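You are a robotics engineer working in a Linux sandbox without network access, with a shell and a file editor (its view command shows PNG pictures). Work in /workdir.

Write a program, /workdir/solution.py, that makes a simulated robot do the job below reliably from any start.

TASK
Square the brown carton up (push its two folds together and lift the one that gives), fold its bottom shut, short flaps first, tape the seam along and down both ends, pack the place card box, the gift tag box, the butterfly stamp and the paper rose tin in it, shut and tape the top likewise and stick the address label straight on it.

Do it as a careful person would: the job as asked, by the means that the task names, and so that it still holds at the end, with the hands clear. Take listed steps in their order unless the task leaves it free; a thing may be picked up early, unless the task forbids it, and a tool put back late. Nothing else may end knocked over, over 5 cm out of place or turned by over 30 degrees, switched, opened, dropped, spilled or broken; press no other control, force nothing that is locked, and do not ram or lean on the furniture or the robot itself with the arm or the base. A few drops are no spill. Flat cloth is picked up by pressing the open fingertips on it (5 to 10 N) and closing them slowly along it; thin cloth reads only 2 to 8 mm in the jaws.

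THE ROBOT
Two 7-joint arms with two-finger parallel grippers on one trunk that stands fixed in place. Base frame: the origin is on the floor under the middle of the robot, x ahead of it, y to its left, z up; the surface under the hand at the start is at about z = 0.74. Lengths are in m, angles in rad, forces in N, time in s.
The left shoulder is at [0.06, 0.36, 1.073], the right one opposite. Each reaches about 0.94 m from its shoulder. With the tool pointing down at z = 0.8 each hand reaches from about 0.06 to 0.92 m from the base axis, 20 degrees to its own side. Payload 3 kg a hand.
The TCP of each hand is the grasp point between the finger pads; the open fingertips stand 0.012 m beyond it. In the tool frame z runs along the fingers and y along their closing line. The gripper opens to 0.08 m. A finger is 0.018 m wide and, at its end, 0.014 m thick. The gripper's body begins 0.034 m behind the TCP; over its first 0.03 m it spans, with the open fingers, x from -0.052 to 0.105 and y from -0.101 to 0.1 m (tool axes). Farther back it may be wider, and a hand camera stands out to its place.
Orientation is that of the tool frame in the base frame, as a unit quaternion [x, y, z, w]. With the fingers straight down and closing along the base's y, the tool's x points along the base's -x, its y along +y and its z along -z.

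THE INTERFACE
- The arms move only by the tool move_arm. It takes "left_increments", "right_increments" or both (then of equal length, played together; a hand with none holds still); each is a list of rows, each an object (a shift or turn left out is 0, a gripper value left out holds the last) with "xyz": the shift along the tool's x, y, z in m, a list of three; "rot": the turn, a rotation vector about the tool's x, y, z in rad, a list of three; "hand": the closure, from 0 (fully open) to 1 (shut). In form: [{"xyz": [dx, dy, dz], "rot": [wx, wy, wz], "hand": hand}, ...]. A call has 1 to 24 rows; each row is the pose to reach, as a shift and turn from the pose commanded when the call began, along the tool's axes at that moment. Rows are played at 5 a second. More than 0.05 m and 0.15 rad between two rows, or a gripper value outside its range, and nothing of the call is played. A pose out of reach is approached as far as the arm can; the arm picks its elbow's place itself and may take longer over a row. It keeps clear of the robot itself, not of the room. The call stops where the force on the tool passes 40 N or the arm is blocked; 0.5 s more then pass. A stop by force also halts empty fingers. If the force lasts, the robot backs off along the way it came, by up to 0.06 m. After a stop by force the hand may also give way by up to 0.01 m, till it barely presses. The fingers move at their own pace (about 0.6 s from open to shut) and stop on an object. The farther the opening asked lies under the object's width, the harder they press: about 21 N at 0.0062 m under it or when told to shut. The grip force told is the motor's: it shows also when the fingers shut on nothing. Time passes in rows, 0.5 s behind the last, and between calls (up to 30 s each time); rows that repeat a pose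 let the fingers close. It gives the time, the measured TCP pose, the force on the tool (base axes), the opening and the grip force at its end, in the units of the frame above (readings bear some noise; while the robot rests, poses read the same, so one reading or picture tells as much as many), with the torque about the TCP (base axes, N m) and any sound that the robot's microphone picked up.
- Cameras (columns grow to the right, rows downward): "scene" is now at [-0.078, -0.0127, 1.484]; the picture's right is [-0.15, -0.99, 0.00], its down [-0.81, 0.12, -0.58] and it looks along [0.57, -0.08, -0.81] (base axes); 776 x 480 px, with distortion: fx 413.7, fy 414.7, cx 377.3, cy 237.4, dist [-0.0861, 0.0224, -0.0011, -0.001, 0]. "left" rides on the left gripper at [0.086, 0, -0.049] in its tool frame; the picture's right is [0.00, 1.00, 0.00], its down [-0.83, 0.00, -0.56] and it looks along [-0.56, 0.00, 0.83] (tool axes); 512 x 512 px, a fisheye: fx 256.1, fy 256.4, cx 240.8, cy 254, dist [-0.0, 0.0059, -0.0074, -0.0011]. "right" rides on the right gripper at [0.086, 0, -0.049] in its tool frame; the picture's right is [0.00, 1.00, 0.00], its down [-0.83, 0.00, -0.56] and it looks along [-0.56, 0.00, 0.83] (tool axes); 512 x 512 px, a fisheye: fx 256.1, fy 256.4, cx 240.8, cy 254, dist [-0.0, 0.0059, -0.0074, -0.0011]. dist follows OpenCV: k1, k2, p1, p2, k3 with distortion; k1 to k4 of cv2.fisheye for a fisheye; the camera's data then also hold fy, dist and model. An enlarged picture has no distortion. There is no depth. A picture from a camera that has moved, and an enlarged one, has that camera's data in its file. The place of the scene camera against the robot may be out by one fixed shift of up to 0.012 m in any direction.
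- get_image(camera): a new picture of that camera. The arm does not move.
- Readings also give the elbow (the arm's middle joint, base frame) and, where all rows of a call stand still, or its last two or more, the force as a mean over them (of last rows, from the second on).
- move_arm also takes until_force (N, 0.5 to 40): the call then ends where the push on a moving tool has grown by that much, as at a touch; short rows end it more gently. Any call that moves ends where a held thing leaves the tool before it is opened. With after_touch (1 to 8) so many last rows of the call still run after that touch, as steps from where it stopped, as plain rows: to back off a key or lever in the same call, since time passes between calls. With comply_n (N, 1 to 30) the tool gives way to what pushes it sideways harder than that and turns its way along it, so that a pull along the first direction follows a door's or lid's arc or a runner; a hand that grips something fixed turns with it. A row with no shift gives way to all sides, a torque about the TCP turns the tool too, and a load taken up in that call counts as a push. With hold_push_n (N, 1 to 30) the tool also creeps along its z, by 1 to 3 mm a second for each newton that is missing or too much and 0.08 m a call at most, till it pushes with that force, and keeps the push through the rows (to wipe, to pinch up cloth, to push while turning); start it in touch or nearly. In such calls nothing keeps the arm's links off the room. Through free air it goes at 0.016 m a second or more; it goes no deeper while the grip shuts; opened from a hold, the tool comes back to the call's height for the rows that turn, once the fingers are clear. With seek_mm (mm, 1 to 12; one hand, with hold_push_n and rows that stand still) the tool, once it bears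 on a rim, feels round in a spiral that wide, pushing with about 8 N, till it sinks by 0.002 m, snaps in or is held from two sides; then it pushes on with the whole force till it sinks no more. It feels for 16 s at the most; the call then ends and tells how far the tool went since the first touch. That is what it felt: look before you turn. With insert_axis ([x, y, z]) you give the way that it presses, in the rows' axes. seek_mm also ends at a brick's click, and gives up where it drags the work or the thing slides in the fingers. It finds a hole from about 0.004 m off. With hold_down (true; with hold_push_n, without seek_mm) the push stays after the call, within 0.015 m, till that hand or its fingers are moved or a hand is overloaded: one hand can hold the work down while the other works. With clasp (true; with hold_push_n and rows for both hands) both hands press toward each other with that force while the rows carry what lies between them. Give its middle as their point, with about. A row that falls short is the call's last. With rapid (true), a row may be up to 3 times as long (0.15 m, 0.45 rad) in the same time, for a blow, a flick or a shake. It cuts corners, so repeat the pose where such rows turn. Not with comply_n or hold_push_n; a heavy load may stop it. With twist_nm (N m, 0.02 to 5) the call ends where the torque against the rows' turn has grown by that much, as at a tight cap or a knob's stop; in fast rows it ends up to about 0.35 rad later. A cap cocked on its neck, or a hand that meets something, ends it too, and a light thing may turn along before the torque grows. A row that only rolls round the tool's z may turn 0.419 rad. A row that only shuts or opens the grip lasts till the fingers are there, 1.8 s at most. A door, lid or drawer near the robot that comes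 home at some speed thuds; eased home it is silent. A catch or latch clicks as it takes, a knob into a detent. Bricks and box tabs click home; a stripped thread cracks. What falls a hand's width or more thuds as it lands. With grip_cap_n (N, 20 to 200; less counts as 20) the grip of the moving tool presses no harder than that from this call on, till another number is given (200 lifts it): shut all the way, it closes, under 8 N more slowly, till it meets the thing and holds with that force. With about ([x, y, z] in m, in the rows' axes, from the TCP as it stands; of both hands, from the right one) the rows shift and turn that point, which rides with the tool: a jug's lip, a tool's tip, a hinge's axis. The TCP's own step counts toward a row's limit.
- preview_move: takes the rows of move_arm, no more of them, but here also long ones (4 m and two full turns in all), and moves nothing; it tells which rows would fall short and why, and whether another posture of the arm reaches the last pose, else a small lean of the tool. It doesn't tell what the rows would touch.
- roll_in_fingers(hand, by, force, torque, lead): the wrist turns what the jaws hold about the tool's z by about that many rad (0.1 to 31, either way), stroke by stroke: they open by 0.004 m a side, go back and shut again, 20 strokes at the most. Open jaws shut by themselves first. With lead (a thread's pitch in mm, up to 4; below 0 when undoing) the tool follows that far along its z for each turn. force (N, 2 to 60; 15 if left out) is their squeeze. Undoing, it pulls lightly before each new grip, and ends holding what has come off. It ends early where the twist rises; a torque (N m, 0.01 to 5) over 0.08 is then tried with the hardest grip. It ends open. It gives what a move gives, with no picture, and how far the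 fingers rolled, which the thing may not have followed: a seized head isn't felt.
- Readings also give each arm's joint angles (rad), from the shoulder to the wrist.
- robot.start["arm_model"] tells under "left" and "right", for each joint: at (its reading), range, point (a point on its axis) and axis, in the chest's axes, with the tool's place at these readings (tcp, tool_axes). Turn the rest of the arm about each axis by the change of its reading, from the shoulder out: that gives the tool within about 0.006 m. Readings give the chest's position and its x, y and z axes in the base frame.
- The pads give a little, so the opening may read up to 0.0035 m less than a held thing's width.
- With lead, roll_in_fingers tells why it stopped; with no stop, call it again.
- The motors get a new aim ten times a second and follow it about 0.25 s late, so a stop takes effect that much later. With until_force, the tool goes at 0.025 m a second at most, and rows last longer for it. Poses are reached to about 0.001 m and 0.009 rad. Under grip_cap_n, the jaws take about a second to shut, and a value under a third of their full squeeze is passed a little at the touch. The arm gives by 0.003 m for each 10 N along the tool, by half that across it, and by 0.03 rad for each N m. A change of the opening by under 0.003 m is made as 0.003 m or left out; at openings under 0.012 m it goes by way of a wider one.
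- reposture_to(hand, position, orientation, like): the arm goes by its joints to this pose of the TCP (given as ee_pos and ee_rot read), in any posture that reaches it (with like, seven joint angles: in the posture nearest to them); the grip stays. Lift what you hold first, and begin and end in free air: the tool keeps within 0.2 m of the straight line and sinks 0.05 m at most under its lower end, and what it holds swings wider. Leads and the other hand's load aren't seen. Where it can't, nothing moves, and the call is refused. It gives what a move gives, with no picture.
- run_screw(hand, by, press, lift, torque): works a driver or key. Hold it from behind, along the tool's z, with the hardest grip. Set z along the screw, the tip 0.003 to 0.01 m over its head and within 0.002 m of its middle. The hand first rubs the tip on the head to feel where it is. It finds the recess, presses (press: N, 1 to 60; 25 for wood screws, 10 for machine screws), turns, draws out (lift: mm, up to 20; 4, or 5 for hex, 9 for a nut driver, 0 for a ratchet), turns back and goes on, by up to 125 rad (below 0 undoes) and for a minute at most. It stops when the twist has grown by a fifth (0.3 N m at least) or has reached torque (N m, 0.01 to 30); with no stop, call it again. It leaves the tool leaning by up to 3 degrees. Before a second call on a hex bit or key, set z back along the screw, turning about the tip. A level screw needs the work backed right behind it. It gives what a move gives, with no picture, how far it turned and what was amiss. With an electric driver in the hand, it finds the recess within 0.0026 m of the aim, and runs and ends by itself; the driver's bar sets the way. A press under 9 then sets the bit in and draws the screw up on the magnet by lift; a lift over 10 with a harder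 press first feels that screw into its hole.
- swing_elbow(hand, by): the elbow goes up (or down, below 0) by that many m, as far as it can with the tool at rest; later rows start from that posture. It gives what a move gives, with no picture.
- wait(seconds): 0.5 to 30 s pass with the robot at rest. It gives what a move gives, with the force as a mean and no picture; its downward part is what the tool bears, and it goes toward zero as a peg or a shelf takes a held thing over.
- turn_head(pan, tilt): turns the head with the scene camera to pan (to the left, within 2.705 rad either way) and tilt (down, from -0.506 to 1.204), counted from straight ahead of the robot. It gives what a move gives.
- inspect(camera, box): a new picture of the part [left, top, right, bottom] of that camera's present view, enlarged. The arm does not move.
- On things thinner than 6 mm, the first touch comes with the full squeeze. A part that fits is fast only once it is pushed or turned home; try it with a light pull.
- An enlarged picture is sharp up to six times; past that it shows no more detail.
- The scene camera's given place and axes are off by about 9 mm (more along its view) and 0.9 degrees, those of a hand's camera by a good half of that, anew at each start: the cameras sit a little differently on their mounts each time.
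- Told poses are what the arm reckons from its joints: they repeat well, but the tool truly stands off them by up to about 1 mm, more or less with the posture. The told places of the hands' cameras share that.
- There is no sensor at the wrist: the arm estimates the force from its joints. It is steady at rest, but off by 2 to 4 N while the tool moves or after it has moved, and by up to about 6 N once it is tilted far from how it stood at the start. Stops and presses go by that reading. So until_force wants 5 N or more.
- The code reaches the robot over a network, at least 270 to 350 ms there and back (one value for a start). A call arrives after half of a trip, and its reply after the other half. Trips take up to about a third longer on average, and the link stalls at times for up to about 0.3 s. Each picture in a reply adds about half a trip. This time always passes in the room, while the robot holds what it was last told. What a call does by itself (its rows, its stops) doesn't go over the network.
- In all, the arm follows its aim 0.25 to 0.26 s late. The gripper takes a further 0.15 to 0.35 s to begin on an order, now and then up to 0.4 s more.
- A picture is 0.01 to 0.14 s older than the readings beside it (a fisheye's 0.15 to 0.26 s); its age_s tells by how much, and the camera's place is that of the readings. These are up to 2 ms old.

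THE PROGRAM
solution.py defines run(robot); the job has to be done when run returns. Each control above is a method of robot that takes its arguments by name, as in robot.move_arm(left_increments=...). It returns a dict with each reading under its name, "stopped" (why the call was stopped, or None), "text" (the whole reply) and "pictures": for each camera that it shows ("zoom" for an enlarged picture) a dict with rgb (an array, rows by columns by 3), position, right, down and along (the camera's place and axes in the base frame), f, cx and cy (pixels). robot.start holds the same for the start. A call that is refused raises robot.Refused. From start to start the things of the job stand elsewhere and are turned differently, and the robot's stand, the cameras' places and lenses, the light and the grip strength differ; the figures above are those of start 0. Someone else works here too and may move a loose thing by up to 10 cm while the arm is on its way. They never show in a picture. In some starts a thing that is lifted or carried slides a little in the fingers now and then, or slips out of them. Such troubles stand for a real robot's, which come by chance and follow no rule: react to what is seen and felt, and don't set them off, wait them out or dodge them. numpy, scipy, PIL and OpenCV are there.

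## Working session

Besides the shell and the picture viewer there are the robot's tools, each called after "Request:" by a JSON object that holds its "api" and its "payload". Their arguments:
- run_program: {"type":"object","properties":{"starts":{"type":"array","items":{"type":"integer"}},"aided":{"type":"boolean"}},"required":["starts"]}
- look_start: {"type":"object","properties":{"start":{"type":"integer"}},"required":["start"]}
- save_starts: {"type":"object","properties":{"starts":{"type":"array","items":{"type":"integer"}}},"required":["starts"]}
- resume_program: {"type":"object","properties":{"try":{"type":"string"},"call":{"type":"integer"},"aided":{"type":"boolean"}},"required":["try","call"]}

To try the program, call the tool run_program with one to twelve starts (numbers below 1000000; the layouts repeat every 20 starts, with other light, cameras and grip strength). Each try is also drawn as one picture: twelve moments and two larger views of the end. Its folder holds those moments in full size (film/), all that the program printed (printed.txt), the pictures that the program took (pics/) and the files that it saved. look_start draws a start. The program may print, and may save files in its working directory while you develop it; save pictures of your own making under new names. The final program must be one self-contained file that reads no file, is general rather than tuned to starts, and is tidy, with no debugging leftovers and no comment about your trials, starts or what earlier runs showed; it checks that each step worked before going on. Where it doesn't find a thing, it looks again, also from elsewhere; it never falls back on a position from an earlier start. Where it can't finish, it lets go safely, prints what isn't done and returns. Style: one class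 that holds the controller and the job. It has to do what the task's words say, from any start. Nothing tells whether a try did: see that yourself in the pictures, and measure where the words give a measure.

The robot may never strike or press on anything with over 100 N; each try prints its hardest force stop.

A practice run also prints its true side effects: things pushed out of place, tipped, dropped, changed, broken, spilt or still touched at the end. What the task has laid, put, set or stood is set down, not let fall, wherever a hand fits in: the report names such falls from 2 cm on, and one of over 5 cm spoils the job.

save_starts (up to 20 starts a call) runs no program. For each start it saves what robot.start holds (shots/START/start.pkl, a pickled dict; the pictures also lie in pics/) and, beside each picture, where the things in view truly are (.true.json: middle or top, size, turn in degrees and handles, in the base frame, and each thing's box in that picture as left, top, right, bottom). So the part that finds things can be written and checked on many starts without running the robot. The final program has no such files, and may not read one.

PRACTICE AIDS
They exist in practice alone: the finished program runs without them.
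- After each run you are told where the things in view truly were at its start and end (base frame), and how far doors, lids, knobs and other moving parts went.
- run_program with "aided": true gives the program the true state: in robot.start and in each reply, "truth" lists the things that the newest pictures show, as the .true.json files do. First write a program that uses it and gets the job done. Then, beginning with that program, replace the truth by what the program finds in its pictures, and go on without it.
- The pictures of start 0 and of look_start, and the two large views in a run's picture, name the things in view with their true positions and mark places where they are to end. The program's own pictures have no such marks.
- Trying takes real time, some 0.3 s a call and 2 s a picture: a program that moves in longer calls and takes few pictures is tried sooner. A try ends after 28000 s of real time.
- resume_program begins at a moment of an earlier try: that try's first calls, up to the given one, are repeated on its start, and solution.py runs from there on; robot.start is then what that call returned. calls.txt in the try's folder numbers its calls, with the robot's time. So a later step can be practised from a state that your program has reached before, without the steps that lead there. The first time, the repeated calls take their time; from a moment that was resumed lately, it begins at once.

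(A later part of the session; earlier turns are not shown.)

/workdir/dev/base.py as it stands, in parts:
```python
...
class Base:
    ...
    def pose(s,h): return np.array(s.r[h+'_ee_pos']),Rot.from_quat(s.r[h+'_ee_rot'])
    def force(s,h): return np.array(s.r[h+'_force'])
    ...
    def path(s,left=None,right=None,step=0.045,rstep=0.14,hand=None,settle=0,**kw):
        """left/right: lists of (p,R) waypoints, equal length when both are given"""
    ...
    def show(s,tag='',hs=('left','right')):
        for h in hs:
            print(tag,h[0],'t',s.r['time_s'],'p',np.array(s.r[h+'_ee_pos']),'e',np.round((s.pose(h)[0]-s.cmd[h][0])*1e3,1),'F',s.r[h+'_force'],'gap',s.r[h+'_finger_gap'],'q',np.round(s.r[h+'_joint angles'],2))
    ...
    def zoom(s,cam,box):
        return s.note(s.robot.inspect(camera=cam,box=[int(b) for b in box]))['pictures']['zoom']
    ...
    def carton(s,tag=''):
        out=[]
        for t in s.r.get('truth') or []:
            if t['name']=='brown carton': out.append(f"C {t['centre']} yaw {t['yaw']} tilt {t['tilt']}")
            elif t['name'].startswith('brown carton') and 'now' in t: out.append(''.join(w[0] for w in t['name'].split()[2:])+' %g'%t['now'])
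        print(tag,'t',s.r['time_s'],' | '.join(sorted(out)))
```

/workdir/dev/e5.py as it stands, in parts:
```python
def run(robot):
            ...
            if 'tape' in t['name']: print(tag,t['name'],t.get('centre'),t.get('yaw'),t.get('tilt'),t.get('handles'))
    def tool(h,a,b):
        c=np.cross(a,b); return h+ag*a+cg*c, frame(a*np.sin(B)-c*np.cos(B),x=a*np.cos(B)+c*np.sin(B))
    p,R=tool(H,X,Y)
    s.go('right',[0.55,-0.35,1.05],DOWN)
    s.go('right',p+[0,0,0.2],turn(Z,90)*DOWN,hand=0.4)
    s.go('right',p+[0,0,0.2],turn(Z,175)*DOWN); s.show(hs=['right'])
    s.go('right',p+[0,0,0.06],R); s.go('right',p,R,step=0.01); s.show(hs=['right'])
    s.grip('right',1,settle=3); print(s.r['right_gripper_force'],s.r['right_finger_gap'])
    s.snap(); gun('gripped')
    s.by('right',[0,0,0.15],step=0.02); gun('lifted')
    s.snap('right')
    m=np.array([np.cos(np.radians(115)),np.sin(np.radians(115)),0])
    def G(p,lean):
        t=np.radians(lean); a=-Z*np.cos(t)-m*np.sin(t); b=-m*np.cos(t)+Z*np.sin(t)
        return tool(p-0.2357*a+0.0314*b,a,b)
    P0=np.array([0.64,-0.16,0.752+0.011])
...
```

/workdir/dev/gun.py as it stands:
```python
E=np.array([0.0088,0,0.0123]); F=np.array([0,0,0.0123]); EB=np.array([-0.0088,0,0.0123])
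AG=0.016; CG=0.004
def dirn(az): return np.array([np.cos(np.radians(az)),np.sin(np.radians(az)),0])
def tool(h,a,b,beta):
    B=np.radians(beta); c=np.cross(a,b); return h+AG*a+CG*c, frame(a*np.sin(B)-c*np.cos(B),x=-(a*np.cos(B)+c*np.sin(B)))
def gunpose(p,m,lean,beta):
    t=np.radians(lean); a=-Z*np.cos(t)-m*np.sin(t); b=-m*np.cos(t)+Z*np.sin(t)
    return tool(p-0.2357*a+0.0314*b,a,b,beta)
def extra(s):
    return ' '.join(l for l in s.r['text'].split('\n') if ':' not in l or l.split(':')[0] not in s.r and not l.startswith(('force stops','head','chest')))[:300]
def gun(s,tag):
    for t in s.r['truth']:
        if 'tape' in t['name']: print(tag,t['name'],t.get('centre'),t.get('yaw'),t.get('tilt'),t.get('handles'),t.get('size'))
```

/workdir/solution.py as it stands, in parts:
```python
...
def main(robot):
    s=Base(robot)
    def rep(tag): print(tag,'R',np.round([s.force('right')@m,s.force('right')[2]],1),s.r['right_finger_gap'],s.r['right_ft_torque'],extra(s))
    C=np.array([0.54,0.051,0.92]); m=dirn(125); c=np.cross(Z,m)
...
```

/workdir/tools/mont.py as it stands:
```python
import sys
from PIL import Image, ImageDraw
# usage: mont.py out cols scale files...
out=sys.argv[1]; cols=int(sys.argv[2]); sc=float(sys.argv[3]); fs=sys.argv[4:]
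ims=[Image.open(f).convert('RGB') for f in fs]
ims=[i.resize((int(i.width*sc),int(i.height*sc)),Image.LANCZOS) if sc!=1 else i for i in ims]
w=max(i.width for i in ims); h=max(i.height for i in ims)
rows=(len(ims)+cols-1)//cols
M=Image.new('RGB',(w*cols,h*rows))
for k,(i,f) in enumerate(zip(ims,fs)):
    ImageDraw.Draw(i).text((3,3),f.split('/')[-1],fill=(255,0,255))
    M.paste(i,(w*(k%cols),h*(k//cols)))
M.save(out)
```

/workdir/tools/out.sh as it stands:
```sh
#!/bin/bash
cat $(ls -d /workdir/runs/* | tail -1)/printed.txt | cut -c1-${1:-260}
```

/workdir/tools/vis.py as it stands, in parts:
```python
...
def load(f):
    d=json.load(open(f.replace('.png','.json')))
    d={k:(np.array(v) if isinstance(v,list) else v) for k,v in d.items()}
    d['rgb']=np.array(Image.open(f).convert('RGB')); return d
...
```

Request:
{"api": "resume_program", "payload": {"try": "036_start7", "call": 141, "aided": true}}

```text
start 7: the program ran to its end; ended at 265 s after 23 calls; force stops 0; side effects: carton back bottom is still touched; carton front bottom is still touched; oc gun is still touched; picture: runs/042_start7/film.png
truly, at the start (base frame, m): brown carton middle [0.51, 0.07, 0.742], turned -90.0 degrees; place card box middle [0.523, 0.368, 0.762], turned 101.0 degrees; brown carton inside top [0.465, 0.07, 0.818], turned -90.0 degrees; gift tag box middle [0.502, 0.46, 0.76], turned 101.0 degrees; butterfly stamp middle [0.653, 0.393, 0.759], turned 106.0 degrees; paper rose tin middle [0.635, 0.486, 0.762], turned 101.0 degrees; address label middle [0.544, -0.435, 0.815], turned -90.0 degrees; carton leaflet middle [0.83, -0.02, 0.873], turned -90.0 degrees; brown carton back top flap middle [0.599, -0.08, 0.751], turned to 0.0 degrees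 (shut 90.0, open 0.0); brown carton back wall middle [0.51, -0.08, 0.751], turned to 178.0 degrees (shut 90.0, open 0.0); red parcel tape gun middle [0.53, -0.29, 0.769], turned 0.0 degrees; order board middle [0.575, 0.426, 0.743], turned 101.0 degrees; brown carton front top flap middle [0.599, 0.07, 0.742], turned to 0.0 degrees (shut 90.0, open 0.0); brown carton back bottom flap middle [0.421, -0.08, 0.751], turned to 0.0 degrees (shut 90.0, open 0.0); brown carton left top flap middle [0.595, 0.105, 0.748], turned to 0.0 degrees (shut 90.0, open 0.0); brown carton left bottom flap middle [0.425, 0.105, 0.748], turned to 0.0 degrees (shut 90.0, open 0.0)
truly, at the end (base frame, m): brown carton middle [0.478, 0.007, 0.866], turned -55.0 degrees; place card box middle [0.523, 0.368, 0.762], turned 101.0 degrees; brown carton inside top [0.541, 0.051, 0.911], turned -55.0 degrees; gift tag box middle [0.502, 0.46, 0.76], turned 101.0 degrees; butterfly stamp middle [0.653, 0.393, 0.759], turned 106.0 degrees; paper rose tin middle [0.635, 0.486, 0.762], turned 101.0 degrees; address label middle [0.544, -0.435, 0.815], turned -90.0 degrees; brown carton left bottom flap middle [0.498, 0.111, 0.91], turned to 95.3 degrees (shut 90.0, open 0.0); brown carton left wall middle [0.476, 0.142, 0.866], turned to 89.8 degrees (shut 90.0, open 0.0); brown carton back bottom flap middle [0.573, 0.073, 0.917], turned to 90.6 degrees (shut 90.0, open 0.0); brown carton front bottom flap middle [0.509, 0.029, 0.917], turned to 90.6 degrees (shut 90.0, open 0.0); red parcel tape gun middle [0.738, -0.229, 0.974], turned 123.0 degrees; brown carton back wall middle [0.604, 0.095, 0.866], turned to 90.2 degrees (shut 90.0, open 0.0); brown carton right bottom flap middle [0.584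, -0.009, 0.91], turned to 94.9 degrees (shut 90.0, open 0.0); brown carton left top flap middle [0.476, 0.142, 0.781], turned to -0.0 degrees (shut 90.0, open 0.0); brown carton back top flap middle [0.603, 0.095, 0.778], turned to 1.6 degrees (shut 90.0, open 0.0)
truly, parts that move: brown carton back top flap turns from 90 (shut) to 0 (open) degrees: 0 at the start, 0 to 1.6 on the way, 1.6 at the end; brown carton back wall turns from 90 (shut) to 0 (open) degrees: 178 at the start, 90.2 to 178 on the way, 90.2 at the end; brown carton front top flap turns from 90 (shut) to 0 (open) degrees: 0 at the start, 0 to 0.6 on the way, 0.2 at the end; brown carton back bottom flap turns from 90 (shut) to 0 (open) degrees: 0 at the start, 0 to 90.6 on the way, 90.6 at the end; brown carton left top flap turns from 90 (shut) to 0 (open) degrees: 0 at the start, 0 to 0 on the way, -0 at the end; brown carton left bottom flap turns from 90 (shut) to 0 (open) degrees: 0 at the start, 0 to 95.3 on the way, 95.3 at the end; brown carton left wall turns from 90 (shut) to 0 (open) degrees: 89.8 at the start, 89.8 to 89.8 on the way, 89.8 at the end; brown carton front bottom flap turns from 90 (shut) to 0 (open) degrees: 44.2 at the start, 44.2 to 90.6 on the way, 90.6 at the end
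(-0.14, -0.095, 0) R [-0.1 -5.6] 0.022 [0.13, 0.39, -0.11] 
(-0.127, -0.095, 0) R [-1.6 -5.3] 0.022 [0.12, -0.07, -0.01] 
(-0.121, -0.095, 0) R [-4.3 -5.8] 0.022 [-0.11, -0.09, -0.12] 
(-0.1188, -0.079, 0) R [-3.3 -6.3] 0.022 [-0.53, -0.4, -0.31] 
(-0.1166, -0.063, 0) R [-4.2 -6.1] 0.022 [-0.44, -0.25, -0.05] 
(-0.1144, -0.047, 0) R [-4.4 -6. ] 0.022 [-0.69, -0.12, -0.49] 
(-0.1122, -0.031, 0) R [-4.2 -5.7] 0.0224 [-0.69, -0.16, -0.27] 
(-0.11, -0.015, 0) R [-4.9 -5.9] 0.0227 [-0.64, -0.22, -0.19] 
(-0.135, -0.015, 0) R [ 0.4 -5.3] 0.022 [0.11, 0.58, -0.26] 
(-0.14, -0.095, -25) R [ 1.2 -4.3] 0.022 [-0.11, 0.28, -0.29] 
(-0.127, -0.095, -25) R [ 0.3 -3.6] 0.022 [-0.16, 0.34, -0.25] 
(-0.121, -0.095, -25) R [-3.1 -3.8] 0.022 [-0.55, -0.05, -0.29] 
(-0.1188, -0.079, -25) R [-2.1 -4.4] 0.022 [-0.74, -0.36, -0.5] 
(-0.1166, -0.063, -25) R [-3.  -5.6] 0.022 [-0.64, -0.27, -0.31] 
(-0.1144, -0.047, -25) R [-2.6 -5.6] 0.0224 [-0.73, -0.17, -0.32] 
(-0.1122, -0.031, -25) R [-3.3 -4.8] 0.0227 [-0.8, -0.08, -0.41] 
(-0.11, -0.015, -25) R [-3.1 -5. ] 0.0227 [-0.84, -0.16, -0.36] 
(-0.135, -0.015, -25) R [ 1.  -5.2] 0.022 [-0.12, 0.4, -0.4] 
 t 261.2 C [0.478, 0.007, 0.866] yaw -55.0 tilt 90 | bbf 90.6 | bw 90.2 | fbf 90.6 | ftf 0.4 | lbf 95.3 | ltf -0 | lw 89.8 | rbf 94.9
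 l t 261.2 p [0.502  0.1085 0.9321] e [-0.1 -0.5  0. ] F [-2.1, 1.2, 18.8] gap 0.0556 q [-1.47 -0.09  2.    2.5   0.48  0.4  -0.83]
 r t 261.2 p [ 0.7158 -0.1381  1.0903] e [-0.7  0.2 -0.5] F [-0.2, 1.1, -5.2] gap 0.022 q [ 2.15 -1.   -1.68  1.96 -0.78  0.44 -2.92]
(-0.25, -0.06, -20) R [ 1.6 -5.1] 0.022 [-0.18, 0.19, -0.42] 
 red parcel tape gun [0.738, -0.229, 0.974] 123.0 90 [[0.746, -0.242, 1.068]] [0.307, 0.125, 0.058]
```

```bash
cd /workdir; tools/out.sh 120 | head -12; cd runs/042_start7/pics; ls | tr '\n' ' '; python ../../../tools/mont.py /tmp/m.png 3 1 $(ls *zoom.png | tail -1) $(ls *right.png | tail -2)
```

```text
(-0.14, -0.095, 0) R [-0.1 -5.6] 0.022 [0.13, 0.39, -0.11] 
(-0.127, -0.095, 0) R [-1.6 -5.3] 0.022 [0.12, -0.07, -0.01] 
(-0.121, -0.095, 0) R [-4.3 -5.8] 0.022 [-0.11, -0.09, -0.12] 
(-0.1188, -0.079, 0) R [-3.3 -6.3] 0.022 [-0.53, -0.4, -0.31] 
(-0.1166, -0.063, 0) R [-4.2 -6.1] 0.022 [-0.44, -0.25, -0.05] 
(-0.1144, -0.047, 0) R [-4.4 -6. ] 0.022 [-0.69, -0.12, -0.49] 
(-0.1122, -0.031, 0) R [-4.2 -5.7] 0.0224 [-0.69, -0.16, -0.27] 
(-0.11, -0.015, 0) R [-4.9 -5.9] 0.0227 [-0.64, -0.22, -0.19] 
(-0.135, -0.015, 0) R [ 0.4 -5.3] 0.022 [0.11, 0.58, -0.26] 
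(-0.14, -0.095, -25) R [ 1.2 -4.3] 0.022 [-0.11, 0.28, -0.29] 
(-0.127, -0.095, -25) R [ 0.3 -3.6] 0.022 [-0.16, 0.34, -0.25] 
(-0.121, -0.095, -25) R [-3.1 -3.8] 0.022 [-0.55, -0.05, -0.29] 
183_scene.json 183_scene.png 194_right.json 194_right.png 205_right.json 205_right.png 207_right.json 207_right.png 208_zoom.json 208_zoom.png 
```

View /tmp/m.png

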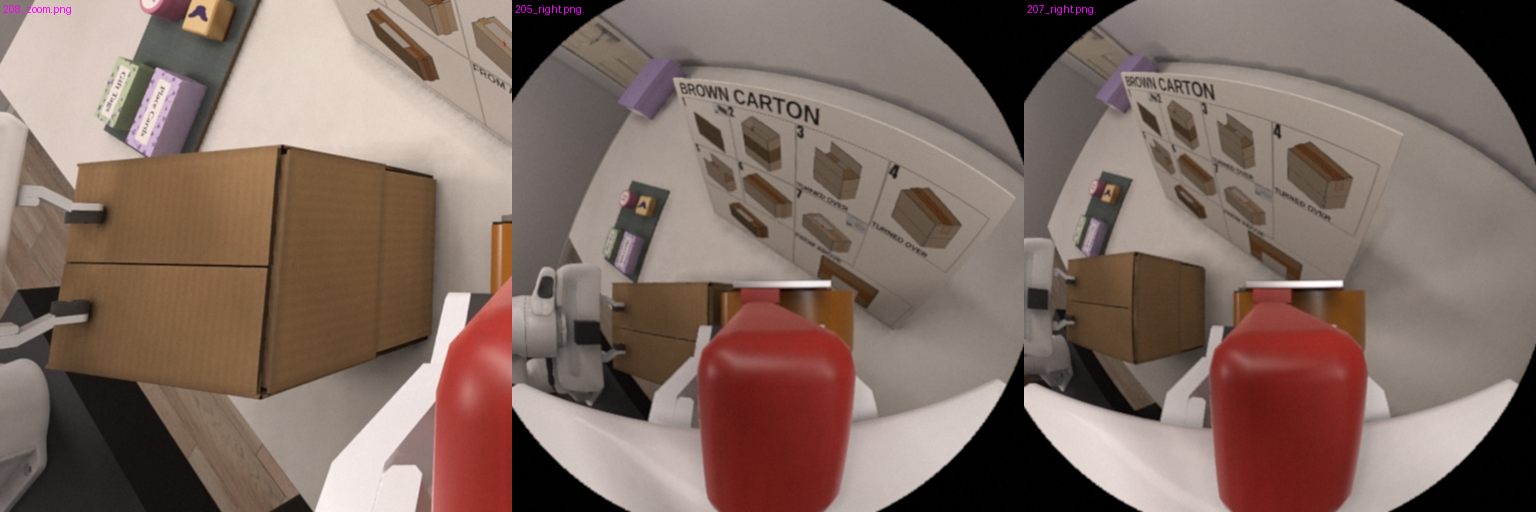

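```bash
cd /workdir; cat > dev/e25.py <<'EOF'
def main(robot):
    s=Base(robot)
    def rep(tag): print(tag,'R',np.round([s.force('right')@m,s.force('right')[2]],1),s.r['right_finger_gap'],s.r['right_ft_torque'],extra(s))
    C=np.array([0.54,0.051,0.92]); m=dirn(125); c=np.cross(Z,m)
    def G(d,z,l,v=0,**k): s.path(right=[gunpose(C+m*d+Z*z+c*v,m,l,46)],**k); rep((round(d,4),round(z,3),l))
    def look(): 
        G(-0.22,-0.04,-20); s.zoom('right',[40,230,190,380])
    for v,l in ((0,-25),(0,-42)):
        G(-0.14,-0.065,l,v); G(-0.127,-0.065,l,v,step=0.005)
        G(-0.112,-0.065,l,v,step=0.004)
        for k in range(3): G(-0.112,-0.05+0.018*k,l,v,step=0.005)
        G(-0.135,-0.015,l,v,step=0.005); look()
    s.carton(); s.show()
EOF
cat dev/base.py dev/gun.py dev/e25.py > solution.py
```

```text
(no output)
```

Request:
{"api": "resume_program", "payload": {"try": "036_start7", "call": 141, "aided": true}}

```text
start 7: the program ran to its end; ended at 257 s after 18 calls; force stops 0; side effects: carton back bottom is still touched; carton front bottom is still touched; oc gun is still touched; picture: runs/043_start7/film.png
truly, at the start (base frame, m): brown carton middle [0.51, 0.07, 0.742], turned -90.0 degrees; place card box middle [0.523, 0.368, 0.762], turned 101.0 degrees; brown carton inside top [0.465, 0.07, 0.818], turned -90.0 degrees; gift tag box middle [0.502, 0.46, 0.76], turned 101.0 degrees; butterfly stamp middle [0.653, 0.393, 0.759], turned 106.0 degrees; paper rose tin middle [0.635, 0.486, 0.762], turned 101.0 degrees; address label middle [0.544, -0.435, 0.815], turned -90.0 degrees; carton leaflet middle [0.83, -0.02, 0.873], turned -90.0 degrees; brown carton back top flap middle [0.599, -0.08, 0.751], turned to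 0.0 degrees (shut 90.0, open 0.0); brown carton back wall middle [0.51, -0.08, 0.751], turned to 178.0 degrees (shut 90.0, open 0.0); red parcel tape gun middle [0.53, -0.29, 0.769], turned 0.0 degrees; order board middle [0.575, 0.426, 0.743], turned 101.0 degrees; brown carton front top flap middle [0.599, 0.07, 0.742], turned to 0.0 degrees (shut 90.0, open 0.0); brown carton back bottom flap middle [0.421, -0.08, 0.751], turned to 0.0 degrees (shut 90.0, open 0.0); brown carton left top flap middle [0.595, 0.105, 0.748], turned to 0.0 degrees (shut 90.0, open 0.0); brown carton left bottom flap middle [0.425, 0.105, 0.748], turned to 0.0 degrees (shut 90.0, open 0.0)
truly, at the end (base frame, m): brown carton middle [0.478, 0.007, 0.866], turned -55.0 degrees; place card box middle [0.523, 0.368, 0.762], turned 101.0 degrees; brown carton inside top [0.54, 0.051, 0.911], turned -55.0 degrees; gift tag box middle [0.502, 0.46, 0.76], turned 101.0 degrees; butterfly stamp middle [0.653, 0.393, 0.759], turned 106.0 degrees; paper rose tin middle [0.635, 0.486, 0.762], turned 101.0 degrees; address label middle [0.544, -0.435, 0.815], turned -90.0 degrees; brown carton left bottom flap middle [0.498, 0.111, 0.91], turned to 95.3 degrees (shut 90.0, open 0.0); brown carton left wall middle [0.476, 0.142, 0.866], turned to 89.8 degrees (shut 90.0, open 0.0); brown carton back bottom flap middle [0.572, 0.073, 0.917], turned to 90.6 degrees (shut 90.0, open 0.0); brown carton front bottom flap middle [0.509, 0.029, 0.917], turned to 90.6 degrees (shut 90.0, open 0.0); red parcel tape gun middle [0.721, -0.205, 0.994], turned 124.0 degrees; brown carton back wall middle [0.604, 0.095, 0.866], turned to 90.2 degrees (shut 90.0, open 0.0); brown carton right bottom flap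 middle [0.583, -0.009, 0.91], turned to 94.8 degrees (shut 90.0, open 0.0); brown carton left top flap middle [0.476, 0.142, 0.781], turned to -0.0 degrees (shut 90.0, open 0.0); brown carton back top flap middle [0.603, 0.094, 0.778], turned to 1.4 degrees (shut 90.0, open 0.0)
truly, parts that move: brown carton back top flap turns from 90 (shut) to 0 (open) degrees: 0 at the start, 0 to 1.5 on the way, 1.4 at the end; brown carton back wall turns from 90 (shut) to 0 (open) degrees: 178 at the start, 90.2 to 178 on the way, 90.2 at the end; brown carton front top flap turns from 90 (shut) to 0 (open) degrees: 0 at the start, 0 to 0.3 on the way, 0.3 at the end; brown carton back bottom flap turns from 90 (shut) to 0 (open) degrees: 0 at the start, 0 to 90.6 on the way, 90.6 at the end; brown carton left top flap turns from 90 (shut) to 0 (open) degrees: 0 at the start, 0 to 0 on the way, -0 at the end; brown carton left bottom flap turns from 90 (shut) to 0 (open) degrees: 0 at the start, 0 to 95.3 on the way, 95.3 at the end; brown carton left wall turns from 90 (shut) to 0 (open) degrees: 89.8 at the start, 89.8 to 89.8 on the way, 89.8 at the end; brown carton front bottom flap turns from 90 (shut) to 0 (open) degrees: 90.6 at the start, 90.6 to 90.6 on the way, 90.6 at the end
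(-0.14, -0.065, -25) R [ 1.  -5.3] 0.022 [-0.09, 0.16, -0.32] 
(-0.127, -0.065, -25) R [ 0.5 -4.7] 0.022 [0.02, 0.04, -0.05] 
(-0.112, -0.065, -25) R [-5.3 -4.7] 0.0227 [-0.55, -0.12, -0.3] 
(-0.112, -0.05, -25) R [-3.  -5.5] 0.0227 [-0.82, -0.35, -0.34] 
(-0.112, -0.032, -25) R [-3.  -5.6] 0.0227 [-0.61, -0.21, -0.43] 
(-0.112, -0.014, -25) R [-2.7 -5.6] 0.0227 [-0.74, -0.3, -0.46] 
(-0.135, -0.015, -25) R [ 1.  -4.6] 0.022 [-0.26, 0.22, -0.34] 
(-0.22, -0.04, -20) R [ 0.3 -5.1] 0.022 [0.01, 0.34, -0.22] 
(-0.14, -0.065, -42) R [ 1.6 -4.6] 0.022 [-0.11, 0.33, -0.21] 
(-0.127, -0.065, -42) R [ 1.4 -4.8] 0.022 [-0.2, -0.03, -0.55] 
(-0.112, -0.065, -42) R [-4.3 -3.7] 0.0231 [-0.84, -0.4, -0.45] 
(-0.112, -0.05, -42) R [-3.  -3.7] 0.0231 [-0.91, -0.09, -0.48] 
(-0.112, -0.032, -42) R [-2.7 -4.4] 0.0231 [-0.65, -0.35, -0.61] 
(-0.112, -0.014, -42) R [-2.6 -4.3] 0.0231 [-0.75, -0.28, -0.59] 
(-0.135, -0.015, -42) R [ 2.4 -4.8] 0.022 [-0.27, 0.29, -0.55] 
(-0.22, -0.04, -20) R [ 0.9 -5.4] 0.022 [-0.14, 0.23, -0.29] 
 t 256.6 C [0.478, 0.007, 0.866] yaw -55.0 tilt 90 | bbf 90.6 | btf 1.4 | bw 90.2 | fbf 90.6 | lbf 95.3 | ltf -0 | lw 89.8 | rbf 94.8
 l t 256.6 p [0.502  0.1086 0.9321] e [-0.1 -0.4  0. ] F [-1.4, 1.5, 18.2] gap 0.0556 q [-1.46 -0.09  2.    2.5   0.48  0.4  -0.83]
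 r t 256.6 p [ 0.7232 -0.2177  1.0743] e [ 0.3 -0.5 -1.4] F [-0.3, 0.9, -5.4] gap 0.022 q [ 2.   -1.04 -1.66  1.99 -0.81  0.49 -3.05]
```

```bash
cd /workdir; cd runs/043_start7/pics; ls | tr '\n' ' '; python ../../../tools/mont.py /tmp/m.png 3 1 $(ls *zoom.png | tail -2)
```

```text
184_scene.json 184_scene.png 194_zoom.json 194_zoom.png 204_zoom.json 204_zoom.png 
```

View /tmp/m.png

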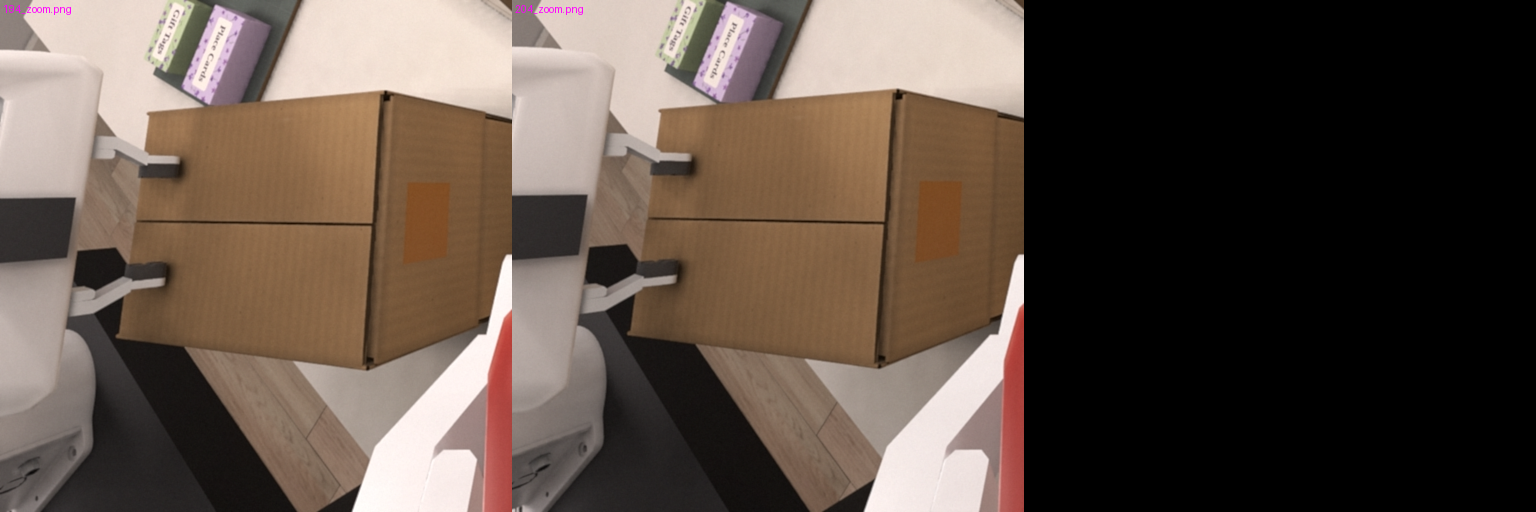

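```bash
cd /workdir; cat > dev/e25.py <<'EOF'
def main(robot):
    s=Base(robot)
    def rep(tag): print(tag,'R',np.round([s.force('right')@m,s.force('right')[2]],1),s.r['right_finger_gap'],s.r['right_gripper_force'],round(float(np.array(s.r['right_ft_torque'])@c),2),np.round((s.pose('right')[0]-s.cmd['right'][0])@m,4),np.round((s.pose('right')[1]*s.cmd['right'][1].inv()).as_rotvec()@c,4))
    C=np.array([0.54,0.051,0.92]); m=dirn(125); c=np.cross(Z,m)
    def G(d,z,l,v=0,say=False,**k):
        s.path(right=[gunpose(C+m*d+Z*z+c*v,m,l,46)],**k)
        if say: rep((round(d,4),round(z,3),l))
    def look(): 
        G(-0.2,-0.04,-10); s.zoom('right',[80,240,200,360])
    l=0
    for d in (-0.122,-0.120,-0.118,-0.116,-0.113,-0.108):
        G(-0.135,-0.06,l); G(-0.127,-0.06,l,step=0.004,say=True)
        G(d,-0.06,l,step=0.003)
        G(d,-0.02,l,step=0.005,say=True)
        G(-0.135,-0.02,l,step=0.005,say=True); look()
    s.carton(); s.show()
EOF
cat dev/base.py dev/gun.py dev/e25.py > solution.py
```

```text
(no output)
```

Request:
{"api": "resume_program", "payload": {"try": "036_start7", "call": 141, "aided": true}}

```text
start 7: the program ran to its end; ended at 295 s after 42 calls; force stops 0; side effects: carton back bottom is still touched; carton front bottom is still touched; oc gun is still touched; picture: runs/044_start7/film.png
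truly, at the start (base frame, m): brown carton middle [0.51, 0.07, 0.742], turned -90.0 degrees; place card box middle [0.523, 0.368, 0.762], turned 101.0 degrees; brown carton inside top [0.465, 0.07, 0.818], turned -90.0 degrees; gift tag box middle [0.502, 0.46, 0.76], turned 101.0 degrees; butterfly stamp middle [0.653, 0.393, 0.759], turned 106.0 degrees; paper rose tin middle [0.635, 0.486, 0.762], turned 101.0 degrees; address label middle [0.544, -0.435, 0.815], turned -90.0 degrees; carton leaflet middle [0.83, -0.02, 0.873], turned -90.0 degrees; brown carton back top flap middle [0.599, -0.08, 0.751], turned to 0.0 degrees (shut 90.0, open 0.0); brown carton back wall middle [0.51, -0.08, 0.751], turned to 178.0 degrees (shut 90.0, open 0.0); red parcel tape gun middle [0.53, -0.29, 0.769], turned 0.0 degrees; order board middle [0.575, 0.426, 0.743], turned 101.0 degrees; brown carton front top flap middle [0.599, 0.07, 0.742], turned to 0.0 degrees (shut 90.0, open 0.0); brown carton back bottom flap middle [0.421, -0.08, 0.751], turned to 0.0 degrees (shut 90.0, open 0.0); brown carton left top flap middle [0.595, 0.105, 0.748], turned to 0.0 degrees (shut 90.0, open 0.0); brown carton left bottom flap middle [0.425, 0.105, 0.748], turned to 0.0 degrees (shut 90.0, open 0.0)
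truly, at the end (base frame, m): brown carton middle [0.478, 0.006, 0.866], turned -55.0 degrees; place card box middle [0.523, 0.368, 0.762], turned 101.0 degrees; brown carton inside top [0.541, 0.051, 0.911], turned -55.0 degrees; gift tag box middle [0.502, 0.46, 0.76], turned 101.0 degrees; butterfly stamp middle [0.653, 0.393, 0.759], turned 106.0 degrees; paper rose tin middle [0.635, 0.486, 0.762], turned 101.0 degrees; address label middle [0.544, -0.435, 0.815], turned -90.0 degrees; brown carton left bottom flap middle [0.498, 0.111, 0.91], turned to 95.2 degrees (shut 90.0, open 0.0); brown carton left wall middle [0.476, 0.142, 0.866], turned to 89.8 degrees (shut 90.0, open 0.0); brown carton back bottom flap middle [0.572, 0.073, 0.917], turned to 90.6 degrees (shut 90.0, open 0.0); brown carton front bottom flap middle [0.509, 0.029, 0.917], turned to 90.6 degrees (shut 90.0, open 0.0); red parcel tape gun middle [0.698, -0.171, 1.008], turned 121.0 degrees; brown carton back wall middle [0.604, 0.095, 0.866], turned to 90.2 degrees (shut 90.0, open 0.0); brown carton right bottom flap middle [0.583, -0.01, 0.91], turned to 94.8 degrees (shut 90.0, open 0.0); brown carton left top flap middle [0.476, 0.142, 0.781], turned to -0.0 degrees (shut 90.0, open 0.0); brown carton back top flap middle [0.603, 0.094, 0.778], turned to 1.4 degrees (shut 90.0, open 0.0)
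truly, parts that move: brown carton back top flap turns from 90 (shut) to 0 (open) degrees: 0 at the start, 0 to 1.7 on the way, 1.4 at the end; brown carton back wall turns from 90 (shut) to 0 (open) degrees: 178 at the start, 90.2 to 178 on the way, 90.2 at the end; brown carton front top flap turns from 90 (shut) to 0 (open) degrees: 0 at the start, 0 to 0.1 on the way, 0.1 at the end; brown carton back bottom flap turns from 90 (shut) to 0 (open) degrees: 0 at the start, 0 to 90.6 on the way, 90.6 at the end; brown carton left top flap turns from 90 (shut) to 0 (open) degrees: 0 at the start, 0 to 0 on the way, -0 at the end; brown carton left bottom flap turns from 90 (shut) to 0 (open) degrees: 0 at the start, 0 to 95.3 on the way, 95.2 at the end; brown carton left wall turns from 90 (shut) to 0 (open) degrees: 89.8 at the start, 89.8 to 89.8 on the way, 89.8 at the end; brown carton front bottom flap turns from 90 (shut) to 0 (open) degrees: 90.6 at the start, 90.6 to 90.6 on the way, 90.6 at the end
(-0.127, -0.06, 0) R [-1.1 -5.6] 0.022 27.5 -0.22 -0.0001 0.0038
(-0.122, -0.02, 0) R [-2.2 -5.9] 0.022 26.7 0.63 -0.0012 0.0187
(-0.135, -0.02, 0) R [ 0.9 -5.8] 0.022 27.1 -0.25 0.0004 -0.0012
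(-0.127, -0.06, 0) R [ 0.2 -5.2] 0.022 26.9 -0.21 0.0004 0.0057
(-0.12, -0.02, 0) R [-2.5 -5.7] 0.022 27.1 0.52 -0.0015 0.0244
(-0.135, -0.02, 0) R [ 1.  -4.4] 0.022 26.9 -0.23 0.0003 0.0008
(-0.127, -0.06, 0) R [ 0.9 -5.6] 0.022 26.8 -0.22 0.0 0.0046
(-0.118, -0.02, 0) R [-3.2 -4.9] 0.022 27.0 0.67 -0.0018 0.0277
(-0.135, -0.02, 0) R [ 0.7 -5.3] 0.022 26.9 -0.17 -0.0 0.0035
(-0.127, -0.06, 0) R [-0.7 -5. ] 0.022 26.8 -0.24 -0.0002 0.0035
(-0.116, -0.02, 0) R [-3.4 -5.6] 0.022 26.7 0.48 -0.0021 0.0277
(-0.135, -0.02, 0) R [ 1.  -5.6] 0.022 26.9 -0.06 0.0003 0.0005
(-0.127, -0.06, 0) R [ 0.5 -5.3] 0.022 27.0 -0.15 -0.0003 0.003
(-0.113, -0.02, 0) R [-4.1 -4.9] 0.0224 27.2 0.44 -0.0022 0.0284
(-0.135, -0.02, 0) R [ 1.  -5.6] 0.022 26.4 -0.34 0.0002 -0.0004
(-0.127, -0.06, 0) R [ 0.4 -6.9] 0.022 26.5 -0.23 0.0 0.0029
(-0.108, -0.02, 0) R [-3.5 -4.9] 0.0227 26.6 0.72 -0.0021 0.0302
(-0.135, -0.02, 0) R [ 0.8 -5.3] 0.022 27.1 -0.23 0.0008 -0.0006
 t 294.6 C [0.478, 0.006, 0.866] yaw -55.0 tilt 90 | bbf 90.6 | btf 1.4 | bw 90.2 | fbf 90.6 | lbf 95.2 | ltf -0 | lw 89.8 | rbf 94.8
 l t 294.6 p [0.5023 0.1084 0.9322] e [ 0.2 -0.6  0.1] F [-1.8, 1.9, 20.4] gap 0.0556 q [-1.46 -0.1   2.    2.5   0.49  0.4  -0.84]
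 r t 294.6 p [ 0.6917 -0.172   1.0898] e [ 0.6 -0.3 -1.1] F [0.5, 0.1, -6.8] gap 0.022 q [ 2.02 -0.78 -1.68  2.1  -0.88  0.35 -2.91]
```

```bash
cd /workdir; cd runs/044_start7/pics; ls | tr '\n' ' '; python ../../../tools/mont.py /tmp/m.png 6 0.5 $(ls *zoom.png | tail -6)
```

```text
184_scene.json 184_scene.png 191_zoom.json 191_zoom.png 199_zoom.json 199_zoom.png 207_zoom.json 207_zoom.png 215_zoom.json 215_zoom.png 222_zoom.json 222_zoom.png 230_zoom.json 230_zoom.png 
```

View /tmp/m.png

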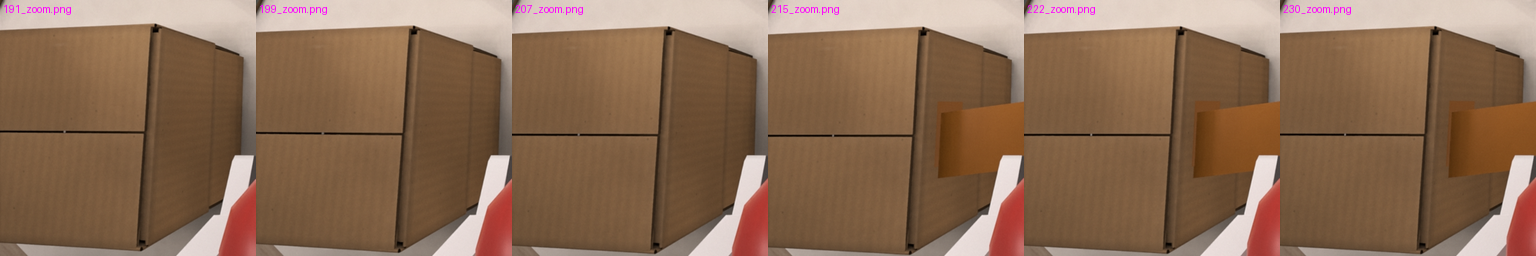

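```bash
cd /workdir
cat > solution.py <<'EOF'
def run(robot):
    r=robot.move_arm(left_increments=[{'hand':1}]*6,right_increments=[{'hand':1}]*6)
    r=robot.wait(seconds=0.5)
    print('GRIP',r['left_gripper_force'],r['right_gripper_force'])
EOF
python - <<'EOF'
import json,glob,numpy as np
for i in range(20):
    T={t['name']:t for f in glob.glob(f'/workdir/shots/{i}/pics/*.true.json') for t in (lambda d: d if isinstance(d,list) else d.get('things',d))(json.load(open(f)))}
    def g(n): 
        t=T.get(n); 
        if not t: return '   -   '
        p=t.get('centre') or t.get('middle') or t.get('top'); return f"({p[0]:.2f},{p[1]:5.2f}){t['yaw']:5.0f}"
    print(i,'C',g('brown carton'),'leaf',g('carton leaflet'),'gun',g('red parcel tape gun'),'lab',g('address label'),'board',g('order board'))
EOF
```

```text
0 C (0.36, 0.01)  -88 leaf (0.71,-0.14)  -89 gun (0.40,-0.32)    3 lab (0.44,-0.51) -108 board (0.53, 0.31)   -8
1 C (0.48, 0.11)  -83 leaf (0.80, 0.00) -103 gun (0.47,-0.22)    0 lab (0.50,-0.39) -130 board (0.50, 0.46)   32
2 C (0.57, 0.09)  -74 leaf    -    gun (0.57,-0.29)   -2 lab (0.54,-0.47)  -89 board (0.58, 0.39)  -24
3 C (0.61, 0.07)  -86 leaf    -    gun (0.66,-0.34)    0 lab (0.58,-0.53)  -54 board    -   
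4 C (0.51, 0.09)  -71 leaf    -    gun (0.58,-0.28)    5 lab (0.63,-0.47)  -59 board    -   
5 C (0.49, 0.22)  -97 leaf    -    gun (0.50,-0.17)   10 lab (0.43,-0.35) -128 board (0.49, 0.50) -170
6 C (0.59, 0.06)  -88 leaf    -    gun (0.62,-0.33)   -1 lab (0.59,-0.51) -124 board    -   
7 C (0.51, 0.07)  -90 leaf (0.83,-0.02)  -90 gun (0.53,-0.29)    0 lab (0.54,-0.43)  -90 board (0.57, 0.43)  101
8 C    -    leaf    -    gun    -    lab (0.52,-0.47)  -83 board (0.59, 0.42)  -17
9 C (0.54, 0.09)  -99 leaf (0.80, 0.11)  -99 gun    -    lab (0.52,-0.46)  -68 board (0.54, 0.38)  173
10 C (0.44, 0.21)  -79 leaf (0.70, 0.16)  -89 gun    -    lab (0.41,-0.31)  -82 board (0.56, 0.55) -140
11 C (0.63, 0.08)  -90 leaf    -    gun (0.63,-0.32)   -7 lab (0.63,-0.49) -112 board (0.66, 0.37)  123
12 C    -    leaf (0.78, 0.08)  -95 gun (0.48,-0.13)   10 lab (0.48,-0.32) -105 board    -   
13 C (0.42, 0.11)  -80 leaf (0.75, 0.00)  -98 gun (0.44,-0.21)   -6 lab (0.46,-0.40) -115 board (0.43, 0.45)  122
14 C (0.41, 0.06)  -66 leaf    -    gun    -    lab (0.50,-0.45)  -82 board (0.48, 0.37)   81
15 C (0.49, 0.01)  -77 leaf (0.76,-0.04)  -87 gun (0.56,-0.34)   -3 lab (0.54,-0.52)  -81 board (0.60, 0.35)   94
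16 C (0.51, 0.17)  -90 leaf    -    gun (0.53,-0.19)    0 lab (0.54,-0.34)  -90 board    -   
17 C    -    leaf    -    gun (0.53,-0.31)    2 lab (0.57,-0.52)  -75 board (0.57, 0.33)  -81
18 C (0.45, 0.01)  -79 leaf (0.77, 0.03)  -94 gun (0.49,-0.32)    6 lab (0.50,-0.53)  -70 board (0.46, 0.32)  148
19 C (0.36, 0.15)  -85 leaf    -    gun    -    lab (0.47,-0.42)  -94 board (0.49, 0.44)  100
```

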